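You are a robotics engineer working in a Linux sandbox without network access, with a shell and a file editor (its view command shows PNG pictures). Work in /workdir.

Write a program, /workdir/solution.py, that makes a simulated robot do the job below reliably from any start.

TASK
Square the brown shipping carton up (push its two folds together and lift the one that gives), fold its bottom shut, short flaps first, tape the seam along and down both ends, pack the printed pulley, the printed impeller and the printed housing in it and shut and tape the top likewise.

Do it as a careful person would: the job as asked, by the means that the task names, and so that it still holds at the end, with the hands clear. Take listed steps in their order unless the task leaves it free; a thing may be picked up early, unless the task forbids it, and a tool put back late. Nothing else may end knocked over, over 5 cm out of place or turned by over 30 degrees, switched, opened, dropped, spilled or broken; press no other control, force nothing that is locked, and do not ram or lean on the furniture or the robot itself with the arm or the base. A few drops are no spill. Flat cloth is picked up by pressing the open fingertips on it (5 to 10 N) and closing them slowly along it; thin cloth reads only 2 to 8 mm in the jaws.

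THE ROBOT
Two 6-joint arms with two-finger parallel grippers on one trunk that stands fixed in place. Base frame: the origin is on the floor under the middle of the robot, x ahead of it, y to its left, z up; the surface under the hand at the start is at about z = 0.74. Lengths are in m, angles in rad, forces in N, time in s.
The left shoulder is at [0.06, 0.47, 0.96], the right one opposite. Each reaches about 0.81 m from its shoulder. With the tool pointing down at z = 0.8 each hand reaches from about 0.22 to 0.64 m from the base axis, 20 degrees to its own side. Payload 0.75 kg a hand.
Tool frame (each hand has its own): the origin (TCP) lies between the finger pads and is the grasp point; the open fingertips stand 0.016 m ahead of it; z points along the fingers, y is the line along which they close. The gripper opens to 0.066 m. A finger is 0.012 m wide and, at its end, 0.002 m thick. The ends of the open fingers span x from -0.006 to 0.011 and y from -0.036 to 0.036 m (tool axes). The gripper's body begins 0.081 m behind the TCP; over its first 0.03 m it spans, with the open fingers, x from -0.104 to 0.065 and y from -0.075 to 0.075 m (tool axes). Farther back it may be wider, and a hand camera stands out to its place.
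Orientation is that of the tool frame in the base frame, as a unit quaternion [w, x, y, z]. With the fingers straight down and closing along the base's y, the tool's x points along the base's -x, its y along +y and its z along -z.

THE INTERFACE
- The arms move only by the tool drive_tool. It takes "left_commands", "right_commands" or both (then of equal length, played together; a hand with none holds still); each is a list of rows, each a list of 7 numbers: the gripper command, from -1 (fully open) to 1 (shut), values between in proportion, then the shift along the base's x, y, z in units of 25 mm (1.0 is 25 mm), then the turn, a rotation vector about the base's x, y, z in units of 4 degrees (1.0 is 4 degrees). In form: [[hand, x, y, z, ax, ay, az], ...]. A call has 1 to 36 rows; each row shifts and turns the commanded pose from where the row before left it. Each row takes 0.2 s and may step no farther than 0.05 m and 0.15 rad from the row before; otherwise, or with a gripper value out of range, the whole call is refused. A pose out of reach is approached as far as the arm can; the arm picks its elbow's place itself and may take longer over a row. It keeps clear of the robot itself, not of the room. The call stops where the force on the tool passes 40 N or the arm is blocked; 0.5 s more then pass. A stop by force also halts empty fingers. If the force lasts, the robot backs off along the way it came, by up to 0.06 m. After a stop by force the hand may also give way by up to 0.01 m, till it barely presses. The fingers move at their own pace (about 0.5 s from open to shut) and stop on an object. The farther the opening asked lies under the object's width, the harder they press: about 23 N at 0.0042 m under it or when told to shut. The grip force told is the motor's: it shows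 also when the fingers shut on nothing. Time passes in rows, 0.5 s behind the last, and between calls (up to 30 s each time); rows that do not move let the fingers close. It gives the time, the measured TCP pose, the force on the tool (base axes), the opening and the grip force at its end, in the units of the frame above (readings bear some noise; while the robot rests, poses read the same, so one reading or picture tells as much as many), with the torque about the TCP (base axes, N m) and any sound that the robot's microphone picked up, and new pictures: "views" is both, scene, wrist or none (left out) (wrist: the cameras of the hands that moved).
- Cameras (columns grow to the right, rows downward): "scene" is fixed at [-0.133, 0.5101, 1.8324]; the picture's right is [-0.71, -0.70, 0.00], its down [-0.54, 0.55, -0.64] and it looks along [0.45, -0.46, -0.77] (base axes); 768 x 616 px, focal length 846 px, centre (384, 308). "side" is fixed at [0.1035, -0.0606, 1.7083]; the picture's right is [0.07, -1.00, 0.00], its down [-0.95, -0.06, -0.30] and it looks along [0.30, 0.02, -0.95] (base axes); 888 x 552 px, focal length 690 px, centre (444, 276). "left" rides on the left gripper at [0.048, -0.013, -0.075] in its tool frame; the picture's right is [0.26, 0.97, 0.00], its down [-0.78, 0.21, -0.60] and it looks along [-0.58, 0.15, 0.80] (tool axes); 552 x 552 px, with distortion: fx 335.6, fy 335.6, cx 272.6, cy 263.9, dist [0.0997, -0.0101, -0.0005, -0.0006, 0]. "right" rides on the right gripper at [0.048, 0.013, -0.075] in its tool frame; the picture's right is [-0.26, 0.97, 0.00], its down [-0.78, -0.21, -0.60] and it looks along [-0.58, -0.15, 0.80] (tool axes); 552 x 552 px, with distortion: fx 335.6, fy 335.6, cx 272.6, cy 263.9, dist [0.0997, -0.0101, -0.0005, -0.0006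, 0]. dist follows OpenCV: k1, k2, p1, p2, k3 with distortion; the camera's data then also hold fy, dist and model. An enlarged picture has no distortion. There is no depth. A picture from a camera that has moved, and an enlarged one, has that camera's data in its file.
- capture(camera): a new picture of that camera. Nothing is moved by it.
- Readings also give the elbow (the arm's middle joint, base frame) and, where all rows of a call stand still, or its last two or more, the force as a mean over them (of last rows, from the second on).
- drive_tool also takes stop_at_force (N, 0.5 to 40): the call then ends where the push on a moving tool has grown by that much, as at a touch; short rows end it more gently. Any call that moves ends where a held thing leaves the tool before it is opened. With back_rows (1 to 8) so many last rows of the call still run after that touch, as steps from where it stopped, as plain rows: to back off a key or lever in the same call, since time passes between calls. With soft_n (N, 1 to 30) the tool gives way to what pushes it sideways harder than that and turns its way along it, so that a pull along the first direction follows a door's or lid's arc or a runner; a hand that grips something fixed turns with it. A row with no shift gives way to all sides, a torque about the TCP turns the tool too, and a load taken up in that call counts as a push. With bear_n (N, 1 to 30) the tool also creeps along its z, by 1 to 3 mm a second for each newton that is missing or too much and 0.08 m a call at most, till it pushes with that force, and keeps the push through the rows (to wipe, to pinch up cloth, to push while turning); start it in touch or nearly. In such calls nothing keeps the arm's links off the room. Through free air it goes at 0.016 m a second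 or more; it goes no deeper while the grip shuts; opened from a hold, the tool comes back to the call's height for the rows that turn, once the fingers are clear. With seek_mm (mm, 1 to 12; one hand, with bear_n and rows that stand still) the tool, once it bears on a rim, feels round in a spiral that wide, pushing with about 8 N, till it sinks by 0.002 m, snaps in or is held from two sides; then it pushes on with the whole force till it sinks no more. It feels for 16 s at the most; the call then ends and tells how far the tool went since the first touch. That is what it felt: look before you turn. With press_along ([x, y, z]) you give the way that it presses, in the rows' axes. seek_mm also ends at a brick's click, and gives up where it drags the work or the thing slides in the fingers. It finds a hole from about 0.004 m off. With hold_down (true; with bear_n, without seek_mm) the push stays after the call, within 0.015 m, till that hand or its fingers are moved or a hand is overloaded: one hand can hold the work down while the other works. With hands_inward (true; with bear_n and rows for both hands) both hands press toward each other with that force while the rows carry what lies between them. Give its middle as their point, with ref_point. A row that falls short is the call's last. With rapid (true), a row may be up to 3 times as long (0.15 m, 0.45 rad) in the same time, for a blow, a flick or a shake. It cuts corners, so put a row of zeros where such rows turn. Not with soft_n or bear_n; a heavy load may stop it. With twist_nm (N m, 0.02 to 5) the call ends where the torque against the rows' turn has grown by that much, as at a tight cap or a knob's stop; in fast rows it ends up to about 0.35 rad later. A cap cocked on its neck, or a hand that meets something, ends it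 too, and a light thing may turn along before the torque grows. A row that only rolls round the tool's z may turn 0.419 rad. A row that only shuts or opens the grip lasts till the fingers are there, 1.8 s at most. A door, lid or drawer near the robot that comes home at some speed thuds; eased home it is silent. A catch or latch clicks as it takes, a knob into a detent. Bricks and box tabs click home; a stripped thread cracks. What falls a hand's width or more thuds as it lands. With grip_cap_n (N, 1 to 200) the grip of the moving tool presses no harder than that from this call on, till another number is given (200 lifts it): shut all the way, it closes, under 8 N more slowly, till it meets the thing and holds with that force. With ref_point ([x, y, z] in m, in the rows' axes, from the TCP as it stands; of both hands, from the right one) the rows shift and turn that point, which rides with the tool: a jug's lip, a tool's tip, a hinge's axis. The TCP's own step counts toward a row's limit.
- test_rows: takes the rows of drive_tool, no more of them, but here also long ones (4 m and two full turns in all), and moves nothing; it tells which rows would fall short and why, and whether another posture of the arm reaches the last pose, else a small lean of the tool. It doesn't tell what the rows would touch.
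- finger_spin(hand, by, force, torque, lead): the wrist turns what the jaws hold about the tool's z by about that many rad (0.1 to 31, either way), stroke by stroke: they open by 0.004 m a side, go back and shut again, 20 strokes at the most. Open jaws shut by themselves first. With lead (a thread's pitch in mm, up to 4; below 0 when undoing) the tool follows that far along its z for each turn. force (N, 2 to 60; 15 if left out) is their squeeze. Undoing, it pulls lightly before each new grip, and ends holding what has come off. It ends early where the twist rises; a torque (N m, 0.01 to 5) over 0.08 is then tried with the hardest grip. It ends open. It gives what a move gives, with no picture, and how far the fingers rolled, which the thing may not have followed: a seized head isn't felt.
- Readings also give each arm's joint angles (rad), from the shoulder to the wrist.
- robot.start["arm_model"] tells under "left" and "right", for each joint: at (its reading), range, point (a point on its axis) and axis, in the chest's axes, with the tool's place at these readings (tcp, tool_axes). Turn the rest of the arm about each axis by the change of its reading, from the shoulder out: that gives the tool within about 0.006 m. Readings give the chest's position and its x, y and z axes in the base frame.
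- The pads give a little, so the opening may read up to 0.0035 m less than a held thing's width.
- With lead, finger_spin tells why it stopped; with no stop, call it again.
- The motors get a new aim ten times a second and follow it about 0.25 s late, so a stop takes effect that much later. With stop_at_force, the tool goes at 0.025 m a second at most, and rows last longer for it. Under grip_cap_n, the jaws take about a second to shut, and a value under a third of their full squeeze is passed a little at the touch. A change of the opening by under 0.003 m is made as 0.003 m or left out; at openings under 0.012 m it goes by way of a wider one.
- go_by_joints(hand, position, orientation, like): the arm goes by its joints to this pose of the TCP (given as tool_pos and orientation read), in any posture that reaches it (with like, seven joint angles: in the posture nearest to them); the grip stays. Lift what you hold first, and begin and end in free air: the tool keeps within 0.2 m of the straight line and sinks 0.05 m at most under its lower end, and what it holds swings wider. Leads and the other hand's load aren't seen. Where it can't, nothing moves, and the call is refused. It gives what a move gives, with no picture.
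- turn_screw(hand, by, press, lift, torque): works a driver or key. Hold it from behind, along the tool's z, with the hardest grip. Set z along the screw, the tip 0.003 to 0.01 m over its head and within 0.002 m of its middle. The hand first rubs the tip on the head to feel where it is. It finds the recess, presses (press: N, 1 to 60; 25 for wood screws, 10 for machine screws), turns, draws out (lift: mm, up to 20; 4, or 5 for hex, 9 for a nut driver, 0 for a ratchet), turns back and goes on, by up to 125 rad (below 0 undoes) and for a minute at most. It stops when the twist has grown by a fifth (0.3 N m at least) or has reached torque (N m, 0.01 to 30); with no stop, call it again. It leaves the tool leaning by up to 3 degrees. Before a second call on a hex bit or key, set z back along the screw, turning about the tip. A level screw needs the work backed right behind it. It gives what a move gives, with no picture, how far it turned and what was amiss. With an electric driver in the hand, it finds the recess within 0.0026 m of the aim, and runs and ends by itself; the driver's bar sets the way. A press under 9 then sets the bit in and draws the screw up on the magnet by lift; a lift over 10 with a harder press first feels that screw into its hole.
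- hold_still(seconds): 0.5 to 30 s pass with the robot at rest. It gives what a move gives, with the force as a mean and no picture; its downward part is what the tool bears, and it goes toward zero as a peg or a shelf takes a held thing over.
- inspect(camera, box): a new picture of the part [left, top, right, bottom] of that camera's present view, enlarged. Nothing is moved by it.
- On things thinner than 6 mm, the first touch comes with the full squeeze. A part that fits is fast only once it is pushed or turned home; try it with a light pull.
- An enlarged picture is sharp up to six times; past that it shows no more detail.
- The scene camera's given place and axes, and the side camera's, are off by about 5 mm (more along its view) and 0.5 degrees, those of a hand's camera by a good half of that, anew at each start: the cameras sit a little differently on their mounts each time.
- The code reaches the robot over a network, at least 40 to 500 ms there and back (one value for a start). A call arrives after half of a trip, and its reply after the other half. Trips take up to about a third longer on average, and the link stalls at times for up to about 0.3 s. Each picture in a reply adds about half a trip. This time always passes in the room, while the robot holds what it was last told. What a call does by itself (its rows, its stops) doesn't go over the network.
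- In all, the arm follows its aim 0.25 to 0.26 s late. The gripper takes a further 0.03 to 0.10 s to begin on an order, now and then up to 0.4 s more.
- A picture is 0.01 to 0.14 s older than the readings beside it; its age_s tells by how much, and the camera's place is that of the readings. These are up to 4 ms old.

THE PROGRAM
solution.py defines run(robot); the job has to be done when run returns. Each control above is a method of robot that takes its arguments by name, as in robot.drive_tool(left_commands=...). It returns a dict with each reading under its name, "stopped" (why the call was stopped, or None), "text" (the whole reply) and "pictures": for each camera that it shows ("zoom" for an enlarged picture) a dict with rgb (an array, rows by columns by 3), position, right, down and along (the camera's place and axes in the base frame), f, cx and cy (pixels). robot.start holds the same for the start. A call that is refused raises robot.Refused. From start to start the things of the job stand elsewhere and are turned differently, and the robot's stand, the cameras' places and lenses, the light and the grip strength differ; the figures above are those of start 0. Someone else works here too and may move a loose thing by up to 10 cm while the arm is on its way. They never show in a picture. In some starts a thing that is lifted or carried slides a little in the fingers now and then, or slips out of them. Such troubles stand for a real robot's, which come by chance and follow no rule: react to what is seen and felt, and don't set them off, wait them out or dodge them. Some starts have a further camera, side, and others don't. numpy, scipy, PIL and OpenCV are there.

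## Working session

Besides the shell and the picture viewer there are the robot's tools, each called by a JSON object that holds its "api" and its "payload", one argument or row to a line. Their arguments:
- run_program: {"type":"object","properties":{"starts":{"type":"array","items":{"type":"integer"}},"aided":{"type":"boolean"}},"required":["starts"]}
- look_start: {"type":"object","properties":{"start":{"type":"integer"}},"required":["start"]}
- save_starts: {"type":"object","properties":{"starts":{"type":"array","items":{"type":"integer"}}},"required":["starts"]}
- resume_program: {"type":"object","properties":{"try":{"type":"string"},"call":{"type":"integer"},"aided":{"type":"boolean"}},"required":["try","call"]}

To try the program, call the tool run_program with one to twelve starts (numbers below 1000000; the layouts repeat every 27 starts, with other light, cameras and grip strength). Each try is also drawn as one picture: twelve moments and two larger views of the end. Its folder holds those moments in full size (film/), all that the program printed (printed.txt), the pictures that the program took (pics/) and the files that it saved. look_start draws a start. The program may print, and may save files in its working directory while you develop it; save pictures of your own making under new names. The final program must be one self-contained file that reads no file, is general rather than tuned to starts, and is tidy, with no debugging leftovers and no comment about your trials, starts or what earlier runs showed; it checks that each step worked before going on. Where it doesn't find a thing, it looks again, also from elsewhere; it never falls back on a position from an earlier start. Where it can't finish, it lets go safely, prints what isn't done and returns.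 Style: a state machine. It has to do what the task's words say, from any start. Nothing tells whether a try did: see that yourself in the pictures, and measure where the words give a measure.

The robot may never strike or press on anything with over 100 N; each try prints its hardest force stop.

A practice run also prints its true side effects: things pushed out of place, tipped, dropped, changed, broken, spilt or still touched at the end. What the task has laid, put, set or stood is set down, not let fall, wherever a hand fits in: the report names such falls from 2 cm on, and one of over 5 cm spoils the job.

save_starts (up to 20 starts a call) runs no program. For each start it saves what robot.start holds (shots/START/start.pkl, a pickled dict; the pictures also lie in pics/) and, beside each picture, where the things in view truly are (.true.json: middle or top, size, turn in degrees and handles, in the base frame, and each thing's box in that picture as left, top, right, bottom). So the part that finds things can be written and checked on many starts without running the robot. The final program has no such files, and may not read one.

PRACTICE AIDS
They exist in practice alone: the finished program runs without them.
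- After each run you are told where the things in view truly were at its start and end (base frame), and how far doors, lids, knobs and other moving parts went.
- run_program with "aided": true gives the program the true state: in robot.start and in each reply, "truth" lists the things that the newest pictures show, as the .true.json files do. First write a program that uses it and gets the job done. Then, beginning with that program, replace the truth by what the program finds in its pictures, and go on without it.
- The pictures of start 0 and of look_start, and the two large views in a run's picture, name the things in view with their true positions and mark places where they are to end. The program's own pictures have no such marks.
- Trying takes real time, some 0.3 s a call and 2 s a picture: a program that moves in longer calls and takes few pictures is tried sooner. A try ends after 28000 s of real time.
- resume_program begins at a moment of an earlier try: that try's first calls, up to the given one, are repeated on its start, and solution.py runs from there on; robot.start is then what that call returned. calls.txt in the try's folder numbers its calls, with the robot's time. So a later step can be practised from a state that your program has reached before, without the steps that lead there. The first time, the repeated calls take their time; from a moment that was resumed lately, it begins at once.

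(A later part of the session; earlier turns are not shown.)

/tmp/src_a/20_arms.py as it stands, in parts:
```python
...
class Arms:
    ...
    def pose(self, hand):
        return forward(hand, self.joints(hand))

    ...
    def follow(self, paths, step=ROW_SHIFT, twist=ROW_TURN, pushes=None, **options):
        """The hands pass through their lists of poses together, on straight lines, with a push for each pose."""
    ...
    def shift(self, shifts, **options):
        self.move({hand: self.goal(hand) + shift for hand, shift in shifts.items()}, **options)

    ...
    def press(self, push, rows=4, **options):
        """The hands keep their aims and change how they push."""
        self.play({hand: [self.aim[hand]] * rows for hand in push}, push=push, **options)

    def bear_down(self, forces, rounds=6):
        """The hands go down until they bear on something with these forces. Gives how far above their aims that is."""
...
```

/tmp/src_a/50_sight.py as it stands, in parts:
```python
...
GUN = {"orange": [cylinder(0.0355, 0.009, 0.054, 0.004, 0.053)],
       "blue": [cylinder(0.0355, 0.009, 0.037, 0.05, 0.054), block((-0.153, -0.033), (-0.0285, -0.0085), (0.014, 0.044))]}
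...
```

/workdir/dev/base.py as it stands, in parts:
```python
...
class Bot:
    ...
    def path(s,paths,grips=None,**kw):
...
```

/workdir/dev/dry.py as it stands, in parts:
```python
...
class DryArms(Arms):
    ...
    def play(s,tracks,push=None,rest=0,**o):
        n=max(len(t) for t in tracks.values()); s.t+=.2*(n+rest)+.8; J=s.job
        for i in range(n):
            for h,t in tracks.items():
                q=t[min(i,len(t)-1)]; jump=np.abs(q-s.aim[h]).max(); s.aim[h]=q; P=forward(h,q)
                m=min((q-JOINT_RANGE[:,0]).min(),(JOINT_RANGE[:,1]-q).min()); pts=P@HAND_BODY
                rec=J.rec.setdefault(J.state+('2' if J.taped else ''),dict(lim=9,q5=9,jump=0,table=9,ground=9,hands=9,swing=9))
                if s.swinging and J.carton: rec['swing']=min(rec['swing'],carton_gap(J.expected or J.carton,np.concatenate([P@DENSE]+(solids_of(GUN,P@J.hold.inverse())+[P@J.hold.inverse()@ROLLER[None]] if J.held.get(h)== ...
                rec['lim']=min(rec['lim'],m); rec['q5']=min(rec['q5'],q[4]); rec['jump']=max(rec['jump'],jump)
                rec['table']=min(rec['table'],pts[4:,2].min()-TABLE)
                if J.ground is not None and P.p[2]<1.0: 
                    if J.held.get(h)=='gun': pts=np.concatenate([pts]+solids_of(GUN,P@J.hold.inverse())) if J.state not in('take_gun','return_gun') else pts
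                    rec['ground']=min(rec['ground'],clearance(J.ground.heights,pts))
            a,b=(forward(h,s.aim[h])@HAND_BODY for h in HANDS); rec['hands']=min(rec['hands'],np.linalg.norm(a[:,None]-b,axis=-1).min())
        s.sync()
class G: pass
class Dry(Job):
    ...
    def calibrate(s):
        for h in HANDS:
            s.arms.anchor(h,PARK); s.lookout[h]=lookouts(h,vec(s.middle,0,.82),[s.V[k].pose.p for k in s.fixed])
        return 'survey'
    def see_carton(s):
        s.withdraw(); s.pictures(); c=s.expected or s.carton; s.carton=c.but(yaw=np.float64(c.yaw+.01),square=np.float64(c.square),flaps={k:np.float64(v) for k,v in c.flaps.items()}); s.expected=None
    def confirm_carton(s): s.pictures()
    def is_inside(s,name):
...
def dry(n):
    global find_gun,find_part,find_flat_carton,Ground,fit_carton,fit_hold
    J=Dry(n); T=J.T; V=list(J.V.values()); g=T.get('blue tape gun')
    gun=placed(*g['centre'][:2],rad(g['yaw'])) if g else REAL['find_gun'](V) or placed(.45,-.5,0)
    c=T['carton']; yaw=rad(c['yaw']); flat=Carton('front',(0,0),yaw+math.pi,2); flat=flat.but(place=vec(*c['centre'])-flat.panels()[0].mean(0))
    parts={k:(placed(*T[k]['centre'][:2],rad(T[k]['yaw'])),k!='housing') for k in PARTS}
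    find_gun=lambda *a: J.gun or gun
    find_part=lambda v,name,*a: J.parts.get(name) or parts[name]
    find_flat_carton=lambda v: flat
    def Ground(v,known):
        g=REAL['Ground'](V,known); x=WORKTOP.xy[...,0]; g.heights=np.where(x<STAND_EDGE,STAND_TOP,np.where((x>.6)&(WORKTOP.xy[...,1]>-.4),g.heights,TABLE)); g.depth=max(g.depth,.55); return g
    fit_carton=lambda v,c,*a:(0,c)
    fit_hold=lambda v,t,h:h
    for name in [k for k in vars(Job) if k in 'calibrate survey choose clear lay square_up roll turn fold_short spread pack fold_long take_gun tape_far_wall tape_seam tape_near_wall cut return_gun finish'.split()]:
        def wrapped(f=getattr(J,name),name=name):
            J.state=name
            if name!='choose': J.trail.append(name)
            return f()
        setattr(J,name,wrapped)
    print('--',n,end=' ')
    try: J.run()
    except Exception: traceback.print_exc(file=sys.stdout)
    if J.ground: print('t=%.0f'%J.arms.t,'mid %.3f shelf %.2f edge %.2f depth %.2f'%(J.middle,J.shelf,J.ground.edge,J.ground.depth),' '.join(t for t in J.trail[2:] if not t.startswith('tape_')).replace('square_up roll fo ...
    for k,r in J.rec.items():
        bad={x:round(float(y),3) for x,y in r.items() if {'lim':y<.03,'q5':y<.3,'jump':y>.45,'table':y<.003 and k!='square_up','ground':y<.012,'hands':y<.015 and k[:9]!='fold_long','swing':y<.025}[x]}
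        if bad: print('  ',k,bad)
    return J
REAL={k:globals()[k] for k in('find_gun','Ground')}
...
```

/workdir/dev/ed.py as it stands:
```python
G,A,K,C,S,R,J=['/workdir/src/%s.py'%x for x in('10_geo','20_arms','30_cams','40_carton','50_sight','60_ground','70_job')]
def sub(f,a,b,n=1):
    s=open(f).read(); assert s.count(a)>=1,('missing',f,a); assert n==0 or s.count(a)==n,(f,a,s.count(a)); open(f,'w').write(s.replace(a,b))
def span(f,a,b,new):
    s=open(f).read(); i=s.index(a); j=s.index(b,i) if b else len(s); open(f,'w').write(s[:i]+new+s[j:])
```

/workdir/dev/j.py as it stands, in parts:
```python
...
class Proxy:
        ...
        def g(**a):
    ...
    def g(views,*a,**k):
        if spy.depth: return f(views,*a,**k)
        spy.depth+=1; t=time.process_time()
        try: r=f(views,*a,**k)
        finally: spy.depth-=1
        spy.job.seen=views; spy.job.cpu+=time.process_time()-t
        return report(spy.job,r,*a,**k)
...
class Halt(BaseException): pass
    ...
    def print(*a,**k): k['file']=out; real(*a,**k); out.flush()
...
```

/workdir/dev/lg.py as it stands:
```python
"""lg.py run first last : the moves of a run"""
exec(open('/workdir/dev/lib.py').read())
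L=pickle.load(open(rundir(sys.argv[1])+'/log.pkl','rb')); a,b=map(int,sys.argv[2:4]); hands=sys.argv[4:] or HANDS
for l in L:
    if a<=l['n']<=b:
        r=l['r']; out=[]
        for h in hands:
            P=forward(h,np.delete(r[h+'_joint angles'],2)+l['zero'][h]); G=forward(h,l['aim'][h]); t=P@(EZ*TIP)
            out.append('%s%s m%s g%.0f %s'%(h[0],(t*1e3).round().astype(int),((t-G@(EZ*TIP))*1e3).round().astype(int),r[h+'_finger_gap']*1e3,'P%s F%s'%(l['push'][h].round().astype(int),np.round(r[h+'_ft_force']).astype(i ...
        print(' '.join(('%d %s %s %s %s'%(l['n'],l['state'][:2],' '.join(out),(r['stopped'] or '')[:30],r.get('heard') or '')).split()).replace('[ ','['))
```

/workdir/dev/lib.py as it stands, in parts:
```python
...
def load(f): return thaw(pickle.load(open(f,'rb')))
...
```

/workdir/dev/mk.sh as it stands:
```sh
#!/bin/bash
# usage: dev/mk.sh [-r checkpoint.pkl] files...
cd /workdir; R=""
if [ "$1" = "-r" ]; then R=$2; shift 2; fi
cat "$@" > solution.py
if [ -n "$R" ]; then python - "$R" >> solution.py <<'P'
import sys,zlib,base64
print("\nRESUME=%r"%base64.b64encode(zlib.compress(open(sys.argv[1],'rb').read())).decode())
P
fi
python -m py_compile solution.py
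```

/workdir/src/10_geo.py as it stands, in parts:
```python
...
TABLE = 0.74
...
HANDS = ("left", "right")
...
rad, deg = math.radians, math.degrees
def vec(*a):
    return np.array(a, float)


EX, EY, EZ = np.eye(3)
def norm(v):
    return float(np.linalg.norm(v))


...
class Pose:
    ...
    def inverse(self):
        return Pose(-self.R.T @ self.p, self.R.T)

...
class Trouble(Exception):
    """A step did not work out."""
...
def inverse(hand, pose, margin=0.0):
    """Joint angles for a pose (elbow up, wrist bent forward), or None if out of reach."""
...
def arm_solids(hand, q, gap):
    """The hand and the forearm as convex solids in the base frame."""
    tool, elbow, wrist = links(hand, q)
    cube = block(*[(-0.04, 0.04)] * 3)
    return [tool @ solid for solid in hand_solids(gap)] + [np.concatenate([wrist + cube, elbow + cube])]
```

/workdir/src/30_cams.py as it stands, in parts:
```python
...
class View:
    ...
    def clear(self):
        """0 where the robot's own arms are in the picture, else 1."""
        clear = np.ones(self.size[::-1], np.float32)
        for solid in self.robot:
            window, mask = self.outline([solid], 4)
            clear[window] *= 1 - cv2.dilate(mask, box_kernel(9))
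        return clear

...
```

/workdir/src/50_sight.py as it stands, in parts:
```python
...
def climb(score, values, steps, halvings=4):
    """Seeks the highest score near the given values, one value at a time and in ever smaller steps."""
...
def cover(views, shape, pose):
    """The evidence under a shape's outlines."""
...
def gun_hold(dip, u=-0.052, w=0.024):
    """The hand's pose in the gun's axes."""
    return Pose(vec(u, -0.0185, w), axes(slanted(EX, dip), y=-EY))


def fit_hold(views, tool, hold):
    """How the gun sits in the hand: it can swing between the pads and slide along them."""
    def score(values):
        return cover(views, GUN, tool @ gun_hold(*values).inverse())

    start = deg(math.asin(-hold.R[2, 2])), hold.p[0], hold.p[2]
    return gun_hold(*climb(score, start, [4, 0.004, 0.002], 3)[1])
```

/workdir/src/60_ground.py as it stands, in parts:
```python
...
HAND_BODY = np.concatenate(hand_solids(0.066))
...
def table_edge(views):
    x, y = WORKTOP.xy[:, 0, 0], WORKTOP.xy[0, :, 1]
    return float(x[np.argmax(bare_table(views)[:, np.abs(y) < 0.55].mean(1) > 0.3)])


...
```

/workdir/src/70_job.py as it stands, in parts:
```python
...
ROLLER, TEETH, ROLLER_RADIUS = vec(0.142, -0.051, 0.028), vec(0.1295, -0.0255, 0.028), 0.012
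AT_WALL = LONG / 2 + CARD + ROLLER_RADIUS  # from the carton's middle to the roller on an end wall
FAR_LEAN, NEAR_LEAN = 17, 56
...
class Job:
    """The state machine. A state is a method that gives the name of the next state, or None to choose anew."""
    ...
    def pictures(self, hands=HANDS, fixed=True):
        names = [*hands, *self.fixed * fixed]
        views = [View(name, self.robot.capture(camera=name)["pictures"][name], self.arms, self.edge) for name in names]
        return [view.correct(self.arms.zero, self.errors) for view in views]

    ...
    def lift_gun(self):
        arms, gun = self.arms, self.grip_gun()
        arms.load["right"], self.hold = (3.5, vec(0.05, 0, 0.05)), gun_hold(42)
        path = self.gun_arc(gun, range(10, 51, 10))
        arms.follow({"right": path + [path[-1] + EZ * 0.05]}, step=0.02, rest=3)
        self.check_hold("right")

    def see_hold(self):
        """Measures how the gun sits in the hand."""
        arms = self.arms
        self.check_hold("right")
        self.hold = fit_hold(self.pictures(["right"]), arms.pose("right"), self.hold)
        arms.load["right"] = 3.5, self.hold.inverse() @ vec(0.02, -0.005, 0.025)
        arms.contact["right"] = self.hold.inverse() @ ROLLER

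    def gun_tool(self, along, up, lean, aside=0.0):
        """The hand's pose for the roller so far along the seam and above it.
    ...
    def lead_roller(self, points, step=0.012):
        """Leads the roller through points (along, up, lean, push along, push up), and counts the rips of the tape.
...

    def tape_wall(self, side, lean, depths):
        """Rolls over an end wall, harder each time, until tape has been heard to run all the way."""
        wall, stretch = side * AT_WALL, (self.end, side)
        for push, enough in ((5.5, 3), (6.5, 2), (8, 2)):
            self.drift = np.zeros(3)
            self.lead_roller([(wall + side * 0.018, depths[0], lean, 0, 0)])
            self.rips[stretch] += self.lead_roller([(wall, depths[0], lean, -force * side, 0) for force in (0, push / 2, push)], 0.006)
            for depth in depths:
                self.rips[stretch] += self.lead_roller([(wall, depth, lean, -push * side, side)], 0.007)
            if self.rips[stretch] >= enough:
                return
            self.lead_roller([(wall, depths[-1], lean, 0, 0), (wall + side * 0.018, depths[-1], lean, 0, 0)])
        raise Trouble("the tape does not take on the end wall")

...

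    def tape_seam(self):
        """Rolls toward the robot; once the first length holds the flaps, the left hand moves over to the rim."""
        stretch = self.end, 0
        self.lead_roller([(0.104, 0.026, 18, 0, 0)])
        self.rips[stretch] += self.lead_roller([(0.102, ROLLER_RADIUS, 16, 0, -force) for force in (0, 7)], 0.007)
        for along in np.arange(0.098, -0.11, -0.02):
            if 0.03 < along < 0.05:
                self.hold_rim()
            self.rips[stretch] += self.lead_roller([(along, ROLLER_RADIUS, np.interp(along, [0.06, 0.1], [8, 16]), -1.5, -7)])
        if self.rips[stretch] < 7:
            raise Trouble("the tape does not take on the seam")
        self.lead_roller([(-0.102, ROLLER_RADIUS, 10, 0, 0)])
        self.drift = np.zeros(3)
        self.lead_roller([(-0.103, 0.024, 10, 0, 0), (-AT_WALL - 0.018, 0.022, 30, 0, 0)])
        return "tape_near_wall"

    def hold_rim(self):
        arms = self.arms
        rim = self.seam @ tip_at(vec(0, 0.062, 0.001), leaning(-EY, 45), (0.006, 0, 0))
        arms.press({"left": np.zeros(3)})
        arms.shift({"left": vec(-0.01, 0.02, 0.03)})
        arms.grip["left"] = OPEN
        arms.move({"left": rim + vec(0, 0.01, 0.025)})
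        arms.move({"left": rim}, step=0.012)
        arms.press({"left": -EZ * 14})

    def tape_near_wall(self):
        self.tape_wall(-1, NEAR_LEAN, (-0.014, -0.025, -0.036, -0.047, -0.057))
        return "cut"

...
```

```bash
cd /workdir && python dev/lg.py 050_start125 282 341 | cut -c1-170; cat src/10_geo.py | sed -n 1,192p
```

```text
282 ta l[340 -43 922] m[-2 -1 -1] g36 P[0 0 -16] F[1 0 22] r[467 -14 1088] m[2 -1 -1] g22
283 ta l[340 -43 923] m[-2 -1 0] g36 P[0 0 -16] F[1 -1 22] r[482 -13 1046] m[0 0 0] g22
284 ta l[339 -43 923] m[-3 -1 0] g36 P[0 0 -16] F[0 0 22] r[470 -16 1041] m[6 -3 -6] g22 P[-5 0 0] F[21 7 -3]
285 ta l[336 -44 923] m[-6 -2 0] g36 P[0 0 -16] F[-1 1 24] r[467 -17 1045] m[6 -5 -5] g23 P[-5 0 1] F[16 3 -8]
286 ta l[335 -45 924] m[-7 -2 1] g36 P[0 0 -16] F[0 0 24] r[462 -13 1061] m[5 -2 -2] g23 P[-5 0 1] F[10 0 -11]
287 ta l[335 -45 924] m[-7 -2 1] g36 P[0 0 -16] F[0 -1 24] r[456 -14 1073] m[3 1 -1] g23 P[-5 0 1] F[9 1 -10]
288 ta l[335 -45 924] m[-7 -2 1] g36 P[0 0 -16] F[0 1 22] r[449 -14 1085] m[0 3 1] g23 P[-5 0 1] F[10 2 -11] rip
289 ta l[335 -45 924] m[-7 -2 1] g36 P[0 0 -16] F[0 0 23] r[447 -16 1097] m[-1 4 1] g24 P[-5 0 1] F[12 4 -7]
290 ta l[339 -43 923] m[-2 -1 0] g36 P[0 0 -16] F[2 -1 21] r[467 -19 1095] m[0 1 -1] g22
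291 ta l[339 -43 923] m[-2 -1 0] g36 P[0 0 -16] F[1 0 21] r[482 -14 1045] m[0 -1 -1] g22 snap
292 ta l[339 -43 923] m[-3 -1 0] g36 P[0 0 -16] F[0 0 23] r[468 -14 1044] m[4 -1 -3] g23 P[-6 0 0] F[17 5 -5]
293 ta l[336 -45 924] m[-6 -2 1] g36 P[0 0 -16] F[0 2 25] r[463 -16 1046] m[5 -2 -3] g23 P[-6 0 1] F[22 8 -2]
294 ta l[329 -48 925] m[-13 -5 2] g36 P[0 0 -16] F[-2 1 25] r[458 -19 1056] m[6 -3 -6] g23 P[-6 0 1] F[14 2 -10]
295 ta l[329 -48 925] m[-13 -5 2] g36 P[0 0 -16] F[-2 0 24] r[451 -13 1075] m[2 2 -1] g23 P[-6 0 1] F[11 0 -10]
296 ta l[329 -48 925] m[-13 -5 2] g36 P[0 0 -16] F[-2 0 24] r[447 -14 1086] m[-2 4 0] g23 P[-6 0 1] F[9 1 -11] rip
297 ta l[330 -47 925] m[-12 -5 2] g36 P[0 0 -16] F[-2 0 23] r[445 -16 1098] m[-3 6 1] g24 P[-6 0 1] F[10 1 -11] rip
298 ta l[339 -43 923] m[-3 -1 0] g36 P[0 0 -16] F[1 -1 22] r[443 -12 1133] m[1 2 -1] g22 P[0 0 2] F[2 0 -9]
299 ta l[339 -43 923] m[-3 -1 0] g36 P[0 0 -16] F[1 0 21] r[437 -14 1137] m[-1 1 -1] g22
300 ta l[339 -43 923] m[-3 -1 0] g36 P[0 0 -16] F[1 -1 21] r[444 -14 1123] m[0 1 -3] g22 P[0 0 -7] F[-2 -1 2] rip
301 ta l[339 -43 922] m[-3 0 -1] g36 P[0 0 -16] F[2 -1 21] r[442 -13 1123] m[0 1 -1] g22 P[-1 0 -7] F[9 6 8] rip
302 ta l[339 -43 922] m[-3 0 -1] g36 P[0 0 -16] F[2 0 22] r[433 -13 1124] m[-4 2 -1] g22 P[-1 0 -7] F[-8 -5 -1]
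303 ta l[339 -43 922] m[-3 0 -1] g36 P[0 0 -16] F[2 0 21] r[429 -13 1123] m[-3 3 -1] g22 P[-1 0 -7] F[-8 -6 -2] rip
304 ta l[339 -44 923] m[-3 -1 0] g36 r[428 -14 1124] m[-3 2 -1] g22 P[-1 0 -7] F[-7 -5 -1]
305 ta l[332 -22 951] m[0 1 -2] g36 r[428 -13 1125] m[-3 2 0] g22 P[-1 0 -7] F[-2 -3 3]
306 ta l[362 30 949] m[0 0 -1] g66 r[428 -13 1124] m[-3 3 0] g22 P[-1 0 -7] F[-2 -1 3]
307 ta l[366 21 925] m[4 1 0] g66 r[428 -13 1124] m[-3 3 0] g22 P[-1 0 -7] F[-3 -1 2]
308 ta l[364 21 924] m[2 1 0] g66 P[0 0 -14] F[2 -2 17] r[428 -13 1124] m[-3 3 0] g22 P[-1 0 -7] F[-2 -2 2]
309 ta l[364 21 924] m[2 1 0] g66 P[0 0 -14] F[3 -2 18] r[409 -14 1124] m[-3 2 0] g22 P[-1 0 -7] F[11 7 8] rip
310 ta l[364 21 924] m[2 1 0] g66 P[0 0 -14] F[1 -2 18] r[391 -16 1125] m[-2 1 1] g22 P[-1 0 -7] F[8 6 7] rip
311 ta l[364 22 923] m[2 1 -1] g66 P[0 0 -14] F[2 -1 17] r[370 -16 1124] m[-2 2 0] g22 P[-1 0 -7] F[9 5 7] rip
312 ta l[364 22 923] m[2 1 -1] g66 P[0 0 -14] F[2 -2 19] r[348 -17 1125] m[-3 2 1] g22 P[-1 0 -7] F[8 6 6] rip
313 ta l[364 22 923] m[2 1 -1] g66 P[0 0 -14] F[2 -2 18] r[328 -19 1125] m[-4 1 0] g22 P[-1 0 -7] F[7 5 6] rip
314 ta l[364 22 923] m[2 2 -1] g66 P[0 0 -14] F[2 0 18] r[309 -18 1124] m[-3 1 0] g22 P[-1 0 -7] F[7 6 6] rip
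315 ta l[364 22 923] m[2 2 -1] g66 P[0 0 -14] F[1 -1 18] r[287 -20 1125] m[-5 0 1] g22 P[-1 0 -7] F[6 6 6] rip
316 ta l[364 22 923] m[2 2 -1] g66 P[0 0 -14] F[2 0 18] r[269 -20 1124] m[-4 0 -1] g22 P[-1 0 -7] F[6 5 5] rip
317 ta l[364 22 923] m[2 2 -1] g66 P[0 0 -14] F[2 0 18] r[266 -18 1125] m[0 2 0] g22
318 ta l[364 22 923] m[2 2 -1] g66 P[0 0 -14] F[2 0 18] r[152 -22 1123] m[0 3 -1] g22
319 ta l[364 22 923] m[2 2 -1] g66 P[0 0 -14] F[0 -1 19] r[80 -25 1040] m[1 2 0] g22
320 ta l[364 22 924] m[2 2 0] g66 P[0 0 -14] F[2 -1 17] r[97 -25 1041] m[2 2 2] g22 P[5 0 0] F[-6 5 -9] rip
321 ta l[364 22 924] m[2 2 0] g66 P[0 0 -14] F[0 -1 17] r[104 -27 1034] m[3 1 2] g23 P[5 0 -1] F[-6 0 1] rip
322 ta l[364 22 924] m[2 2 0] g66 P[0 0 -14] F[1 0 18] r[107 -25 1020] m[0 2 0] g23 P[5 0 -1] F[-8 0 1] rip
323 ta l[364 22 924] m[2 2 0] g66 P[0 0 -14] F[1 0 18] r[110 -26 1011] m[0 1 0] g23 P[5 0 -1] F[-7 0 1]
324 ta l[364 22 924] m[2 2 0] g66 P[0 0 -14] F[1 -1 18] r[112 -25 999] m[0 1 -1] g24 P[5 0 -1] F[-5 0 1]
325 ta l[364 22 924] m[2 2 0] g66 P[0 0 -14] F[1 -1 18] r[112 -26 990] m[0 0 0] g24 P[5 0 -1] F[-7 1 0]
326 cu l[364 22 924] m[2 2 0] g66 P[0 0 -14] F[1 0 17] r[128 -23 1004] m[-2 1 -2] g24 P[4 0 -2] F[-5 1 -12]
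327 cu l[364 22 924] m[2 2 0] g66 P[0 0 -14] F[1 -2 17] r[137 -21 1019] m[-3 4 2] g24 P[4 0 -2] F[-6 1 -9]
328 cu l[364 22 924] m[2 2 0] g66 P[0 0 -14] F[1 -1 17] r[148 -20 1030] m[-4 4 2] g24 P[4 0 -2] F[-7 0 -8]
329 cu l[364 22 924] m[2 2 0] g66 P[0 0 -14] F[0 -2 17] r[159 -19 1041] m[-5 4 5] g24 P[4 0 -2] F[-7 2 -5]
330 cu l[364 22 924] m[2 2 0] g66 P[0 0 -14] F[0 0 17] r[174 -18 1052] m[-5 5 7] g24 P[4 0 -2] F[-6 1 -4]
331 cu l[364 22 924] m[2 2 0] g66 P[0 0 -14] F[0 -1 16] r[186 -16 1060] m[-6 6 8] g24 P[4 0 -2] F[-10 -5 0]
332 cu l[364 22 924] m[2 2 0] g66 P[0 0 -14] F[2 0 17] r[200 -16 1065] m[-7 6 8] g24 P[4 0 -2] F[-12 -4 0]
333 cu l[364 22 924] m[2 2 0] g66 P[0 0 -14] F[2 0 17] r[203 -17 1064] m[-4 5 6] g24
334 cu l[364 22 924] m[2 2 0] g66 P[0 0 -14] F[1 -1 18] r[195 -39 1079] m[1 1 -3] g23 snap
335 cu l[364 22 924] m[2 2 0] g66 P[0 0 -14] F[0 -1 18] r[195 -39 1080] m[1 1 -2] g23
336 cu l[364 22 924] m[2 2 0] g66 P[0 0 -14] F[1 -1 17] r[195 -39 1079] m[0 1 -3] g23
337 cu l[365 20 925] m[3 0 0] g66 r[195 -39 1079] m[0 1 -3] g23
338 cu l[364 20 925] m[3 0 0] g66 r[195 -39 1079] m[0 1 -3] g23
339 cu l[362 44 942] m[-2 1 -3] g66 r[195 -39 1079] m[0 1 -3] g23
340 cu l[364 42 987] m[0 -1 -1] g66 r[195 -39 1079] m[0 1 -3] g23
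341 cu l[365 43 987] m[2 1 -2] g66 r[194 -39 1080] m[0 1 -3] g23
import itertools
import math
from collections import Counter

import cv2
import numpy as np
from scipy.optimize import least_squares
from scipy.spatial.distance import cdist
from scipy.spatial.transform import Rotation

# ---------------------------------------------------------------- geometry

TABLE = 0.74
TIP = 0.016  # from the grasp point to the fingertips
HANDS = ("left", "right")
SIDE, OTHER = {"left": 1.0, "right": -1.0}, {"left": "right", "right": "left"}
rad, deg = math.radians, math.degrees


def vec(*a):
    return np.array(a, float)


EX, EY, EZ = np.eye(3)


def norm(v):
    return float(np.linalg.norm(v))


def unit(v):
    return np.asarray(v, float) / norm(v)


def turn(v):
    """Rotation matrix of a rotation vector."""
    return cv2.Rodrigues(np.asarray(v, float))[0]


def turn_of(R):
    """Rotation vector of a rotation matrix."""
    return Rotation.from_matrix(R).as_rotvec()


def heading(a):
    return vec(math.cos(a), math.sin(a), 0)


def bearing(v):
    return math.atan2(v[1], v[0])


def level(v):
    return vec(v[0], v[1], 0)


def wrap(a, period=2 * math.pi):
    return (a + period / 2) % period - period / 2


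def axes(z, x=None, y=None):
    """Tool axes with the fingers along z, and x or y as near as can be to the one given."""
    z = unit(z)
    x = np.cross(y, z) if x is None else np.asarray(x, float)
    x = unit(x - z * (x @ z))
    return np.column_stack([x, np.cross(z, x), z])


def slanted(toward, dip):
    """The direction that points along a level vector and dips by so many degrees."""
    return unit(toward) * math.cos(rad(dip)) - EZ * math.sin(rad(dip))


class Pose:
    """A place and three axes."""

    def __init__(self, p, R):
        self.p, self.R = np.asarray(p, float), np.asarray(R, float)

    def __matmul__(self, other):
        if isinstance(other, Pose):
            return Pose(self.p + self.R @ other.p, self.R @ other.R)
        return self.p + np.asarray(other, float) @ self.R.T

    def __add__(self, shift):
        return Pose(self.p + shift, self.R)

    def __sub__(self, shift):
        return Pose(self.p - shift, self.R)

    def inverse(self):
        return Pose(-self.R.T @ self.p, self.R.T)

    def about(self, centre, rotvec):
        S = turn(rotvec)
        return Pose(centre + S @ (self.p - centre), S @ self.R)

    def toward(self, other, t):
        return Pose(self.p + t * (other.p - self.p), turn(t * turn_of(other.R @ self.R.T)) @ self.R)

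    def apart(self, other):
        return norm(other.p - self.p), norm(turn_of(other.R @ self.R.T))


class Trouble(Exception):
    """A step did not work out."""


# -------------------------------------------------------------- kinematics

SHOULDER = {hand: vec(0.06, 0.47 * SIDE[hand], 0.96) for hand in HANDS}
UPPER_ARM, ELBOW_SET, FOREARM, WRIST = math.hypot(0.3, 0.06), math.atan2(0.06, 0.3), 0.3, 0.2
JOINT_RANGE = np.array([[-3.05, 3.05], [-1.81, 1.22], [0.035, 3.10], [-3.05, 3.05], [-1.83, 2.19], [-3.05, 3.05]])
FLANGE = np.array([[0, 0, 1.0], [0, 1, 0], [-1, 0, 0]])


def links(hand, q):
    """The tool's pose, the elbow and the wrist at these joint angles."""
    s = -SIDE[hand]
    waist = turn(EZ * s * q[0])
    elbow = SHOULDER[hand] + waist @ turn(EY * (q[1] + ELBOW_SET)) @ EZ * UPPER_ARM
    forearm = waist @ turn(EY * (q[1] + q[2] - math.pi / 2))
    wrist = elbow + forearm @ EX * FOREARM
    tool = forearm @ turn(EX * s * q[3]) @ turn(EY * q[4]) @ turn(EX * s * q[5])
    return Pose(wrist + tool @ EX * WRIST, tool @ FLANGE), elbow, wrist


def forward(hand, q):
    return links(hand, q)[0]


def inverse(hand, pose, margin=0.0):
    """Joint angles for a pose (elbow up, wrist bent forward), or None if out of reach."""
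    s = -SIDE[hand]
    d = pose.p - pose.R[:, 2] * WRIST - SHOULDER[hand]
    span, out = norm(d), math.hypot(d[0], d[1])
    c = (UPPER_ARM ** 2 + span ** 2 - FOREARM ** 2) / (2 * UPPER_ARM * span)
    if abs(c) > 1:
        return None
    waist, lean = math.atan2(d[1], d[0]), math.atan2(out, d[2]) - math.acos(c)
    dip = math.atan2(UPPER_ARM * math.cos(lean) - d[2], out - UPPER_ARM * math.sin(lean))
    M = (turn(EZ * waist) @ turn(EY * dip)).T @ pose.R @ FLANGE.T
    q = vec(s * waist, lean - ELBOW_SET, dip - lean + ELBOW_SET + math.pi / 2, s * math.atan2(M[1, 0], -M[2, 0]),
            math.acos(np.clip(M[0, 0], -1, 1)), s * math.atan2(M[0, 1], M[0, 2]))
    inside = (q > JOINT_RANGE[:, 0] + margin).all() and (q < JOINT_RANGE[:, 1] - margin).all()
    return q if inside and q[4] > margin else None


def ease(hand, path):
    """How far, in rad, the arm stays from its limits, from full stretch and from a straight wrist along a path."""
    track = [inverse(hand, pose) for pose in path]
    if any(q is None for q in track) or np.abs(np.diff(track, axis=0)).max(initial=0) > 1.2:
        return -1.0
    q = np.array(track)
    return min((q - JOINT_RANGE[:, 0]).min(), (JOINT_RANGE[:, 1] - q).min(), q[:, 4].min() - 0.25, q[:, 2].min() / 2 - 0.25)


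def above(hand, pose, height):
    """The pose raised by so much, or by as much of it as the arm reaches with ease."""
    return next((pose + EZ * h for h in np.linspace(height, 0, 9) if ease(hand, [pose + EZ * h]) > 0), pose)


def tip_at(point, R, corner=(0, 0, 0)):
    """The pose with these axes that has the fingertip, or a corner so far beside it, at the point."""
    return Pose(point - R @ (EZ * TIP + corner), R)


def leaning(toward, dip):
    """Tool axes that point along a level vector and dip, with the jaws level and the camera on the underside."""
    return axes(slanted(toward, dip), y=np.cross(EZ, toward))


def block(us, vs, zs):
    return np.array([[u, v, z] for u in us for v in vs for z in zs])


def hand_solids(gap):
    """Convex solids in the tool's axes: the two fingers, their rail, the two boxes on it and the wrist."""
    cuts = (TIP, 0.006, 0.002), (0, 0.008, 0.01), (-0.045, 0.025, 0.033)
    fingers = [np.concatenate([block((-half, half), (side * gap / 2, side * (gap / 2 + thick)), [z]) for z, half, thick in cuts])
               for side in (1, -1)]
    return fingers + [block((-0.022, 0.022), (-0.078, 0, 0.078), (-0.075, -0.11)), block((0.035, 0.065), (-0.03, 0.03), (-0.07, -0.1)),
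                      block((-0.11, -0.05), (-0.021, 0.021), (-0.085, -0.14)), block((-0.03, 0.03), (-0.03, 0.03), (-0.045, -0.2))]


def arm_solids(hand, q, gap):
    """The hand and the forearm as convex solids in the base frame."""
    tool, elbow, wrist = links(hand, q)
    cube = block(*[(-0.04, 0.04)] * 3)
    return [tool @ solid for solid in hand_solids(gap)] + [np.concatenate([wrist + cube, elbow + cube])]
```

```bash
cd /workdir && cat > /tmp/e1.py <<'E'
exec(open('/workdir/dev/ed.py').read())
sub(J,'''        self.hold = fit_hold(self.pictures(["right"]), arms.pose("right"), self.hold)
''','''        self.hold = fit_hold(self.pictures(()), arms.pose("right"))
''')
span(S,'def fit_hold(',None,'''def fit_hold(views, tool):
    """How the gun sits in the hand: it can swing between the pads and slide along them."""
    def score(values):
        return cover(views, GUN, tool @ gun_hold(*values).inverse()) - 8 * (((values - usual) / spread) ** 2).sum()

    usual, spread = vec(43, -0.052, 0.023), vec(5, 0.003, 0.002)
    return gun_hold(*climb(score, usual, spread, 3)[1])


''')
sub(J,'''        arms.follow({"right": path + [path[-1] + EZ * 0.05]}, step=0.02, rest=3)
''','''        arms.follow({"right": path}, step=0.02, grip_cap_n=11)
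        arms.shift({"right": EZ * 0.05}, step=0.02, rest=3, grip_cap_n=200)
''')
E
python /tmp/e1.py; cat /tmp/k2.py; ls runs/*/hold_*.pkl
```

```text
exec(open('/workdir/dev/lib.py').read())
rows=[]
for f in sorted(glob.glob('/workdir/runs/*/hold_*.pkl')):
    d=load(f); tool,h0=d['args']; t=d['TR'].get('blue tape gun')
    for v in d['views']:
        if not hasattr(v,'robot'): v.edge=.2; v.robot=[s for h in HANDS for s in arm_solids(h,inverse(h,d['hands'][h]),.02)]
    print(f[14:],'true',t['handles'],t['tilt'])
    for name,V in(('all',d['views']),('fixed',d['views'][1:]),('scene',d['views'][1:2]),('side',d['views'][2:])):
        h=fit_hold(V,tool,gun_hold(44)); g=tool@h.inverse()
        print('  ',name,'dip %.1f'%deg(math.asin(-h.R[2,2])),(h.p*1e3).round(),'handle err',((g@vec(-.093,-.0185,.029)-t['handles'][0])*1e3).round(),'tilt %.1f'%deg(math.acos(g.R[2,2])),'roller',(g@ROLLER*1e3).round())
        if name=='fixed':
            sol=solids_of(GUN,g)+[g@cylinder(.142,-.051,.012,.004,.053)]
            rows.append([crop(v,g.p,.19,420,[(rings(sol),MAG)],img) for v in V for img in (None,(np.dstack([v.mask('orange'),v.mask('table')*.4,v.mask('blue')])*255).astype(np.uint8))])
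sheet(rows)
runs/049_start15/hold_245.pkl
runs/049_start15/hold_329.pkl
runs/050_start125/hold_281.pkl
```

```bash
cd /workdir && export OMP_NUM_THREADS=1 && cat > /tmp/k2.py <<'E'
exec(open('/workdir/dev/lib.py').read())
for f in sorted(glob.glob('/workdir/runs/*/hold_*.pkl')):
    d=load(f); tool=d['args'][0]; t=d['TR'].get('blue tape gun')
    for v in d['views']:
        if not hasattr(v,'robot'): v.edge=.2; v.robot=[s for h in HANDS for s in arm_solids(h,inverse(h,d['hands'][h]),.02)]
    print(f[14:],'true',t['handles'],t['tilt'])
    F=[v for v in d['views'] if v.name not in HANDS]
    for name,V in(('fixed',F),('scene',F[:1]),('side',F[1:])):
        h=fit_hold(V,tool); g=tool@h.inverse()
        print('  ',name,'dip %.1f'%deg(math.asin(-h.R[2,2])),(h.p*1e3).round(),'handle err',((g@vec(-.093,-.0185,.029)-t['handles'][0])*1e3).round(),'tilt %.1f'%deg(math.acos(g.R[2,2])),'roller',(g@ROLLER*1e3).round())
E
python /tmp/k2.py; cat dev/lib.py; cat dev/shots.py
```

```text
049_start15/hold_245.pkl true [[0.432, -0.242, 1.185]] 91
   fixed dip 43.0 [-52. -18.  19.] handle err [ 1. -3. -3.] tilt 89.3 roller [ 470. -245.  948.]
   scene dip 41.7 [-52. -18.  17.] handle err [ 1. -6. -2.] tilt 90.5 roller [ 470. -243.  948.]
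   side dip 48.6 [-54. -18.  24.] handle err [ 1.  5. -4.] tilt 84.0 roller [ 470. -260.  948.]
049_start15/hold_329.pkl true [[0.422, -0.238, 1.182]] 91
   fixed dip 43.0 [-52. -18.  19.] handle err [ 0. -3. -2.] tilt 89.5 roller [ 458. -241.  946.]
   scene dip 42.4 [-52. -18.  19.] handle err [ 0. -4. -2.] tilt 90.1 roller [ 458. -239.  946.]
   side dip 48.0 [-51. -18.  25.] handle err [-0.  6. -1.] tilt 84.7 roller [ 458. -252.  947.]
050_start125/hold_281.pkl true [[0.424, -0.246, 1.185]] 77
   fixed dip 56.1 [-52. -18.  24.] handle err [0. 1. 1.] tilt 76.9 roller [ 462. -299.  958.]
   scene dip 56.7 [-53. -18.  26.] handle err [ 1.  3. -0.] tilt 76.3 roller [ 462. -299.  957.]
   side dip 58.0 [-52. -18.  22.] handle err [0. 0. 1.] tilt 75.1 roller [ 461. -307.  960.]
import pickle,sys,glob,json,os
for f in sorted(glob.glob('/workdir/src/*.py')): exec(open(f).read())
from PIL import Image
np.set_printoptions(precision=3,suppress=True,linewidth=190)
exec(open('/workdir/dev/j.py').read().split("for _n,_r in")[0])
def load(f): return thaw(pickle.load(open(f,'rb')))
def loadck(f): n,name,J=pickle.load(open(f,'rb')); return thaw(J)
def rundir(r):
    return sorted(glob.glob('/workdir/runs/%s*'%r))[-1]
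def crop(v,at,r,size,lines=(),img=None):
    c=v.pixel(at); R=r*v.focal[0]/norm(at-v.pose.p); k=size/2/R; M=np.array([[k,0,size/2-k*c[0]],[0,k,size/2-k*c[1]]])
    im=cv2.warpAffine(v.rgb if img is None else img,M,(size,size))
    for ls,col in lines:
        for q in ls:
            px=v.pixel(q)
            if px.min()>-5000: cv2.polylines(im,[((px*k+M[:,2])*8).round().astype(np.int32)],True,col,1,cv2.LINE_AA,3)
    return im
def whole(v,size,lines=()):
    k=size/max(v.size); im=np.zeros((size,size,3),np.uint8); a=cv2.resize(v.rgb,None,fx=k,fy=k,interpolation=cv2.INTER_AREA); im[:a.shape[0],:a.shape[1]]=a[:size,:size]
    for ls,col in lines:
        for q in ls:
            px=v.pixel(q)
            if px.min()>-5000: cv2.polylines(im,[(px*k*8).round().astype(np.int32)],True,col,1,cv2.LINE_AA,3)
    return im
def sheet(rows,out='/tmp/o.png'):
    w=max(len(r) for r in rows); Image.fromarray(np.vstack([np.hstack(r+[np.zeros_like(r[0])]*(w-len(r))) for r in rows])).save(out)
def rings(solids): return [s[k:k+20] for s in solids if len(s)==40 for k in(0,20)]+[s[list(i)] for s in solids if len(s)==8 for i in((0,2,6,4),(1,3,7,5))]
MAG,CYAN=(255,0,255),(0,255,255)
exec(open('/workdir/dev/lib.py').read())
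class FakeRobot:
    def __init__(s,st): s.start=st
def shot(n):
    st=pickle.load(open('/workdir/shots/%d/start.pkl'%n,'rb')); A=Arms(FakeRobot(st),None)
    V={k:View(k,p,A) for k,p in st['pictures'].items()}; T={}
    for k in V:
        for t in json.load(open('/workdir/shots/%d/pics/000_%s.true.json'%(n,k)))['things']: T.setdefault(t['name'].replace('brown shipping ','').replace('printed ',''),{}).update(t)
    return V,T
```

```bash
cd /workdir && export OMP_NUM_THREADS=1 && cat > /tmp/e2.py <<'E'
exec(open('/workdir/dev/ed.py').read())
span(J,'    def tape_wall(','    def tape_seam(','''    def tape_wall(self, side, points):
        """Rolls over an end wall through points (up, lean), harder each time, until tape has been heard all the way."""
        wall, stretch = side * AT_WALL, (self.end, side)
        for push, enough in ((6, 2), (7.5, 2), (9, 2)):
            self.drift = np.zeros(3)
            self.lead_roller([(wall + side * 0.018, *points[0], 0, 0)])
            self.rips[stretch] += self.lead_roller([(wall, *points[0], -force * side, 0) for force in (0, push / 2, push)], 0.006)
            for point in points:
                self.rips[stretch] += self.lead_roller([(wall, *point, -push * side, side)], 0.007)
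            if self.rips[stretch] >= enough:
                return
            self.lead_roller([(wall, *points[-1], 0, 0), (wall + side * 0.018, *points[-1], 0, 0)])
        raise Trouble("the tape does not take on the end wall")

    def tape_far_wall(self):
        self.tape_wall(1, [(-0.058, 11), (-0.048, 12), (-0.038, 14), (-0.028, 16), (-0.018, FAR_LEAN)])
        self.drift = np.zeros(3)
        self.lead_roller([(AT_WALL, -0.01, 20, -3, 1), (AT_WALL + 0.002, 0, 22, 0, 2), (AT_WALL + 0.002, 0.026, 24, 0, 2)])
        return "tape_seam"

''')
sub(J,'self.tape_wall(-1, NEAR_LEAN, (-0.014, -0.025, -0.036, -0.047, -0.057))','self.tape_wall(-1, [(up, NEAR_LEAN) for up in (-0.014, -0.025, -0.036, -0.047, -0.057)])')
sub(J,'''        arms.press({"left": -EZ * 14})

    def tape_near''','''        arms.bear_down({"left": 20})

    def tape_near''')
D='/workdir/dev/dry.py'
sub(D,"        return 'survey'","        s.edge=table_edge(list(s.V.values()))\n        return 'survey'")
sub(D,"def Ground(v,known):\n        g=REAL['Ground'](V,known)","def Ground(v,edge,known):\n        g=REAL['Ground'](V,edge,known)")
sub(D,"J.ground.edge","J.edge")
sub(D,"fit_hold=lambda v,t,h:h","fit_hold=lambda v,t:gun_hold(43)")
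sub(D,"pts[4:,2].min()-TABLE","pts[np.abs(HAND_BODY[:,2])>.02,2].min()-TABLE")
sub(D,"    if J.ground: print","    if J.ground: print(EXTRA and 'extra lean %s'%dict(EXTRA) or '',end=' '); EXTRA.clear()\n    if J.ground: print")
sub(D,"    def confirm_carton(s)","""    def gun_tool(s,along,up,lean,aside=0.):
        p=Job.gun_tool(s,along,up,lean,aside); R=s.seam.R.T@(p@s.hold.inverse()).R; e=deg(math.atan2(R[0,0],-R[2,0]))-lean
        if e>.5 and up<0: EXTRA[round(up*1e3)]=round(e)
        return p
    def confirm_carton(s)""")
sub(D,"class G: pass","EXTRA={}")
E
python /tmp/e2.py; time python dev/dry.py 15 17 6 9
```

```text
-- 15 The carton is packed and taped shut.
 t=849 mid 0.395 shelf 0.34 edge 0.19 depth 0.65 clear lay .. pack pack pack ..
   tape_seam2 {'q5': 0.259}
-- 17 The carton is packed and taped shut.
 t=867 mid 0.395 shelf 0.34 edge 0.30 depth 0.72 clear lay lay .. pack pack pack ..
   tape_seam2 {'q5': 0.259}
-- 6 The carton is packed and taped shut.
 t=878 mid 0.395 shelf 0.34 edge 0.24 depth 0.71 clear clear lay .. pack pack pack ..
   tape_seam2 {'q5': 0.259}
-- 9 The carton is packed and taped shut.
 t=853 mid 0.375 shelf 0.34 edge 0.19 depth 0.55 clear lay .. pack pack pack ..
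   tape_far_wall2 {'ground': 0.006}
   tape_seam2 {'q5': 0.259}
real	0m42.506s
user	0m42.203s
sys	0m0.232s
```

```bash
cd /workdir && cat > dev/x.py <<'E'
TRACE=('tape_far_wall','tape_seam','tape_near_wall','cut'); TRACE_ROWS=36
TRACE_IF=lambda J: norm(J.arms.push['right'])>.1
STOP=lambda J,name: name=='roll'
E
dev/mk.sh -r runs/054_start123/ck_290_take_gun.pkl src/*.py dev/j.py dev/x.py
```

```text
(no output)
```

{"api": "resume_program", "payload": {
  "try": "054_start123",
  "call": 290,
  "aided": true
}}

```text
start 123: the program ran to its end; ended at 991 s after 292 calls; force stops 0; side effects: none; picture: runs/055_start123/film.png
truly, at the start (base frame, m): brown shipping carton middle [0.37, -0.095, 0.742], turned -90.0 degrees; printed pulley middle [0.282, 0.121, 0.755], turned -2.0 degrees; brown shipping carton inside top [0.325, -0.095, 0.818], turned -90.0 degrees; printed impeller middle [0.585, 0.117, 0.754], turned 124.0 degrees; printed housing middle [0.429, 0.256, 0.757], turned -140.0 degrees; brown shipping carton back wall middle [0.37, -0.245, 0.751], turned to 178.0 degrees (shut 90.0, open 0.0); brown shipping carton right wall middle [0.37, -0.28, 0.744], turned to 2.0 degrees (shut 90.0, open 0.0); brown shipping carton back bottom flap middle [0.281, -0.245, 0.751], turned to 0.0 degrees (shut 90.0, open 0.0); brown shipping carton back top flap middle [0.459, -0.245, 0.751], turned to 0.0 degrees (shut 90.0, open 0.0); brown shipping carton right bottom flap middle [0.285, -0.28, 0.744], turned to -0.0 degrees (shut 90.0, open 0.0); brown shipping carton right top flap middle [0.455, -0.28, 0.744], turned to -0.0 degrees (shut 90.0, open 0.0); brown shipping carton left wall middle [0.37, -0.06, 0.748], turned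 to 2.0 degrees (shut 90.0, open 0.0); brown shipping carton front bottom flap middle [0.281, -0.095, 0.742], turned to 0.0 degrees (shut 90.0, open 0.0); brown shipping carton front top flap middle [0.459, -0.095, 0.742], turned to 0.0 degrees (shut 90.0, open 0.0); brown shipping carton left bottom flap middle [0.285, -0.06, 0.748], turned to 0.0 degrees (shut 90.0, open 0.0); brown shipping carton left top flap middle [0.455, -0.06, 0.748], turned to 0.0 degrees (shut 90.0, open 0.0)
truly, at the end (base frame, m): brown shipping carton middle [0.333, 0.056, 0.866], turned -178.0 degrees; printed pulley middle [0.249, 0.347, 0.755], turned 43.0 degrees; printed impeller middle [0.312, 0.437, 0.754], turned 64.0 degrees; printed housing middle [0.343, 0.345, 0.757], turned -74.0 degrees; brown shipping carton right bottom flap middle [0.258, -0.024, 0.912], turned to 91.7 degrees (shut 90.0, open 0.0); brown shipping carton front bottom flap middle [0.334, 0.026, 0.94], turned to 53.6 degrees (shut 90.0, open 0.0); brown shipping carton back bottom flap middle [0.33, -0.067, 0.94], turned to 53.2 degrees (shut 90.0, open 0.0); brown shipping carton right wall middle [0.22, -0.024, 0.866], turned to 87.4 degrees (shut 90.0, open 0.0); brown shipping carton left bottom flap middle [0.405, -0.017, 0.913], turned to 90.9 degrees (shut 90.0, open 0.0); brown shipping carton back wall middle [0.331, -0.097, 0.866], turned to 92.6 degrees (shut 90.0, open 0.0); brown shipping carton left wall middle [0.444, -0.018, 0.866], turned to 87.4 degrees (shut 90.0, open 0.0); brown shipping carton right top flap middle [0.22, -0.023, 0.782], turned to 0.6 degrees (shut 90.0, open 0.0); brown shipping carton front top flap middle [0.333, 0.056, 0.778], turned to 1.0 degrees (shut 90.0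, open 0.0); brown shipping carton back top flap middle [0.331, -0.097, 0.778], turned to 1.0 degrees (shut 90.0, open 0.0); brown shipping carton left top flap middle [0.443, -0.018, 0.782], turned to 1.3 degrees (shut 90.0, open 0.0); blue tape gun middle [0.5, 0.042, 0.769], turned 100.0 degrees
truly, parts that move: brown shipping carton back wall turns from 90 (shut) to 0 (open) degrees: 178 at the start, 87.6 to 178 on the way, 92.6 at the end; brown shipping carton right wall turns from 90 (shut) to 0 (open) degrees: 2 at the start, 2 to 92.4 on the way, 87.4 at the end; brown shipping carton back bottom flap turns from 90 (shut) to 0 (open) degrees: 0 at the start, 0 to 90.4 on the way, 53.2 at the end; brown shipping carton back top flap turns from 90 (shut) to 0 (open) degrees: 0 at the start, -1 to 9.4 on the way, 1 at the end; brown shipping carton right bottom flap turns from 90 (shut) to 0 (open) degrees: -0 at the start, -0 to 101.1 on the way, 91.7 at the end; brown shipping carton right top flap turns from 90 (shut) to 0 (open) degrees: -0 at the start, -0 to 0.7 on the way, 0.6 at the end; brown shipping carton left wall turns from 90 (shut) to 0 (open) degrees: 2 at the start, 2 to 92.4 on the way, 87.4 at the end; brown shipping carton front bottom flap turns from 90 (shut) to 0 (open) degrees: 0 at the start, -0.7 to 90.9 on the way, 53.6 at the end
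END choose #582 t=991 troubles 6
```

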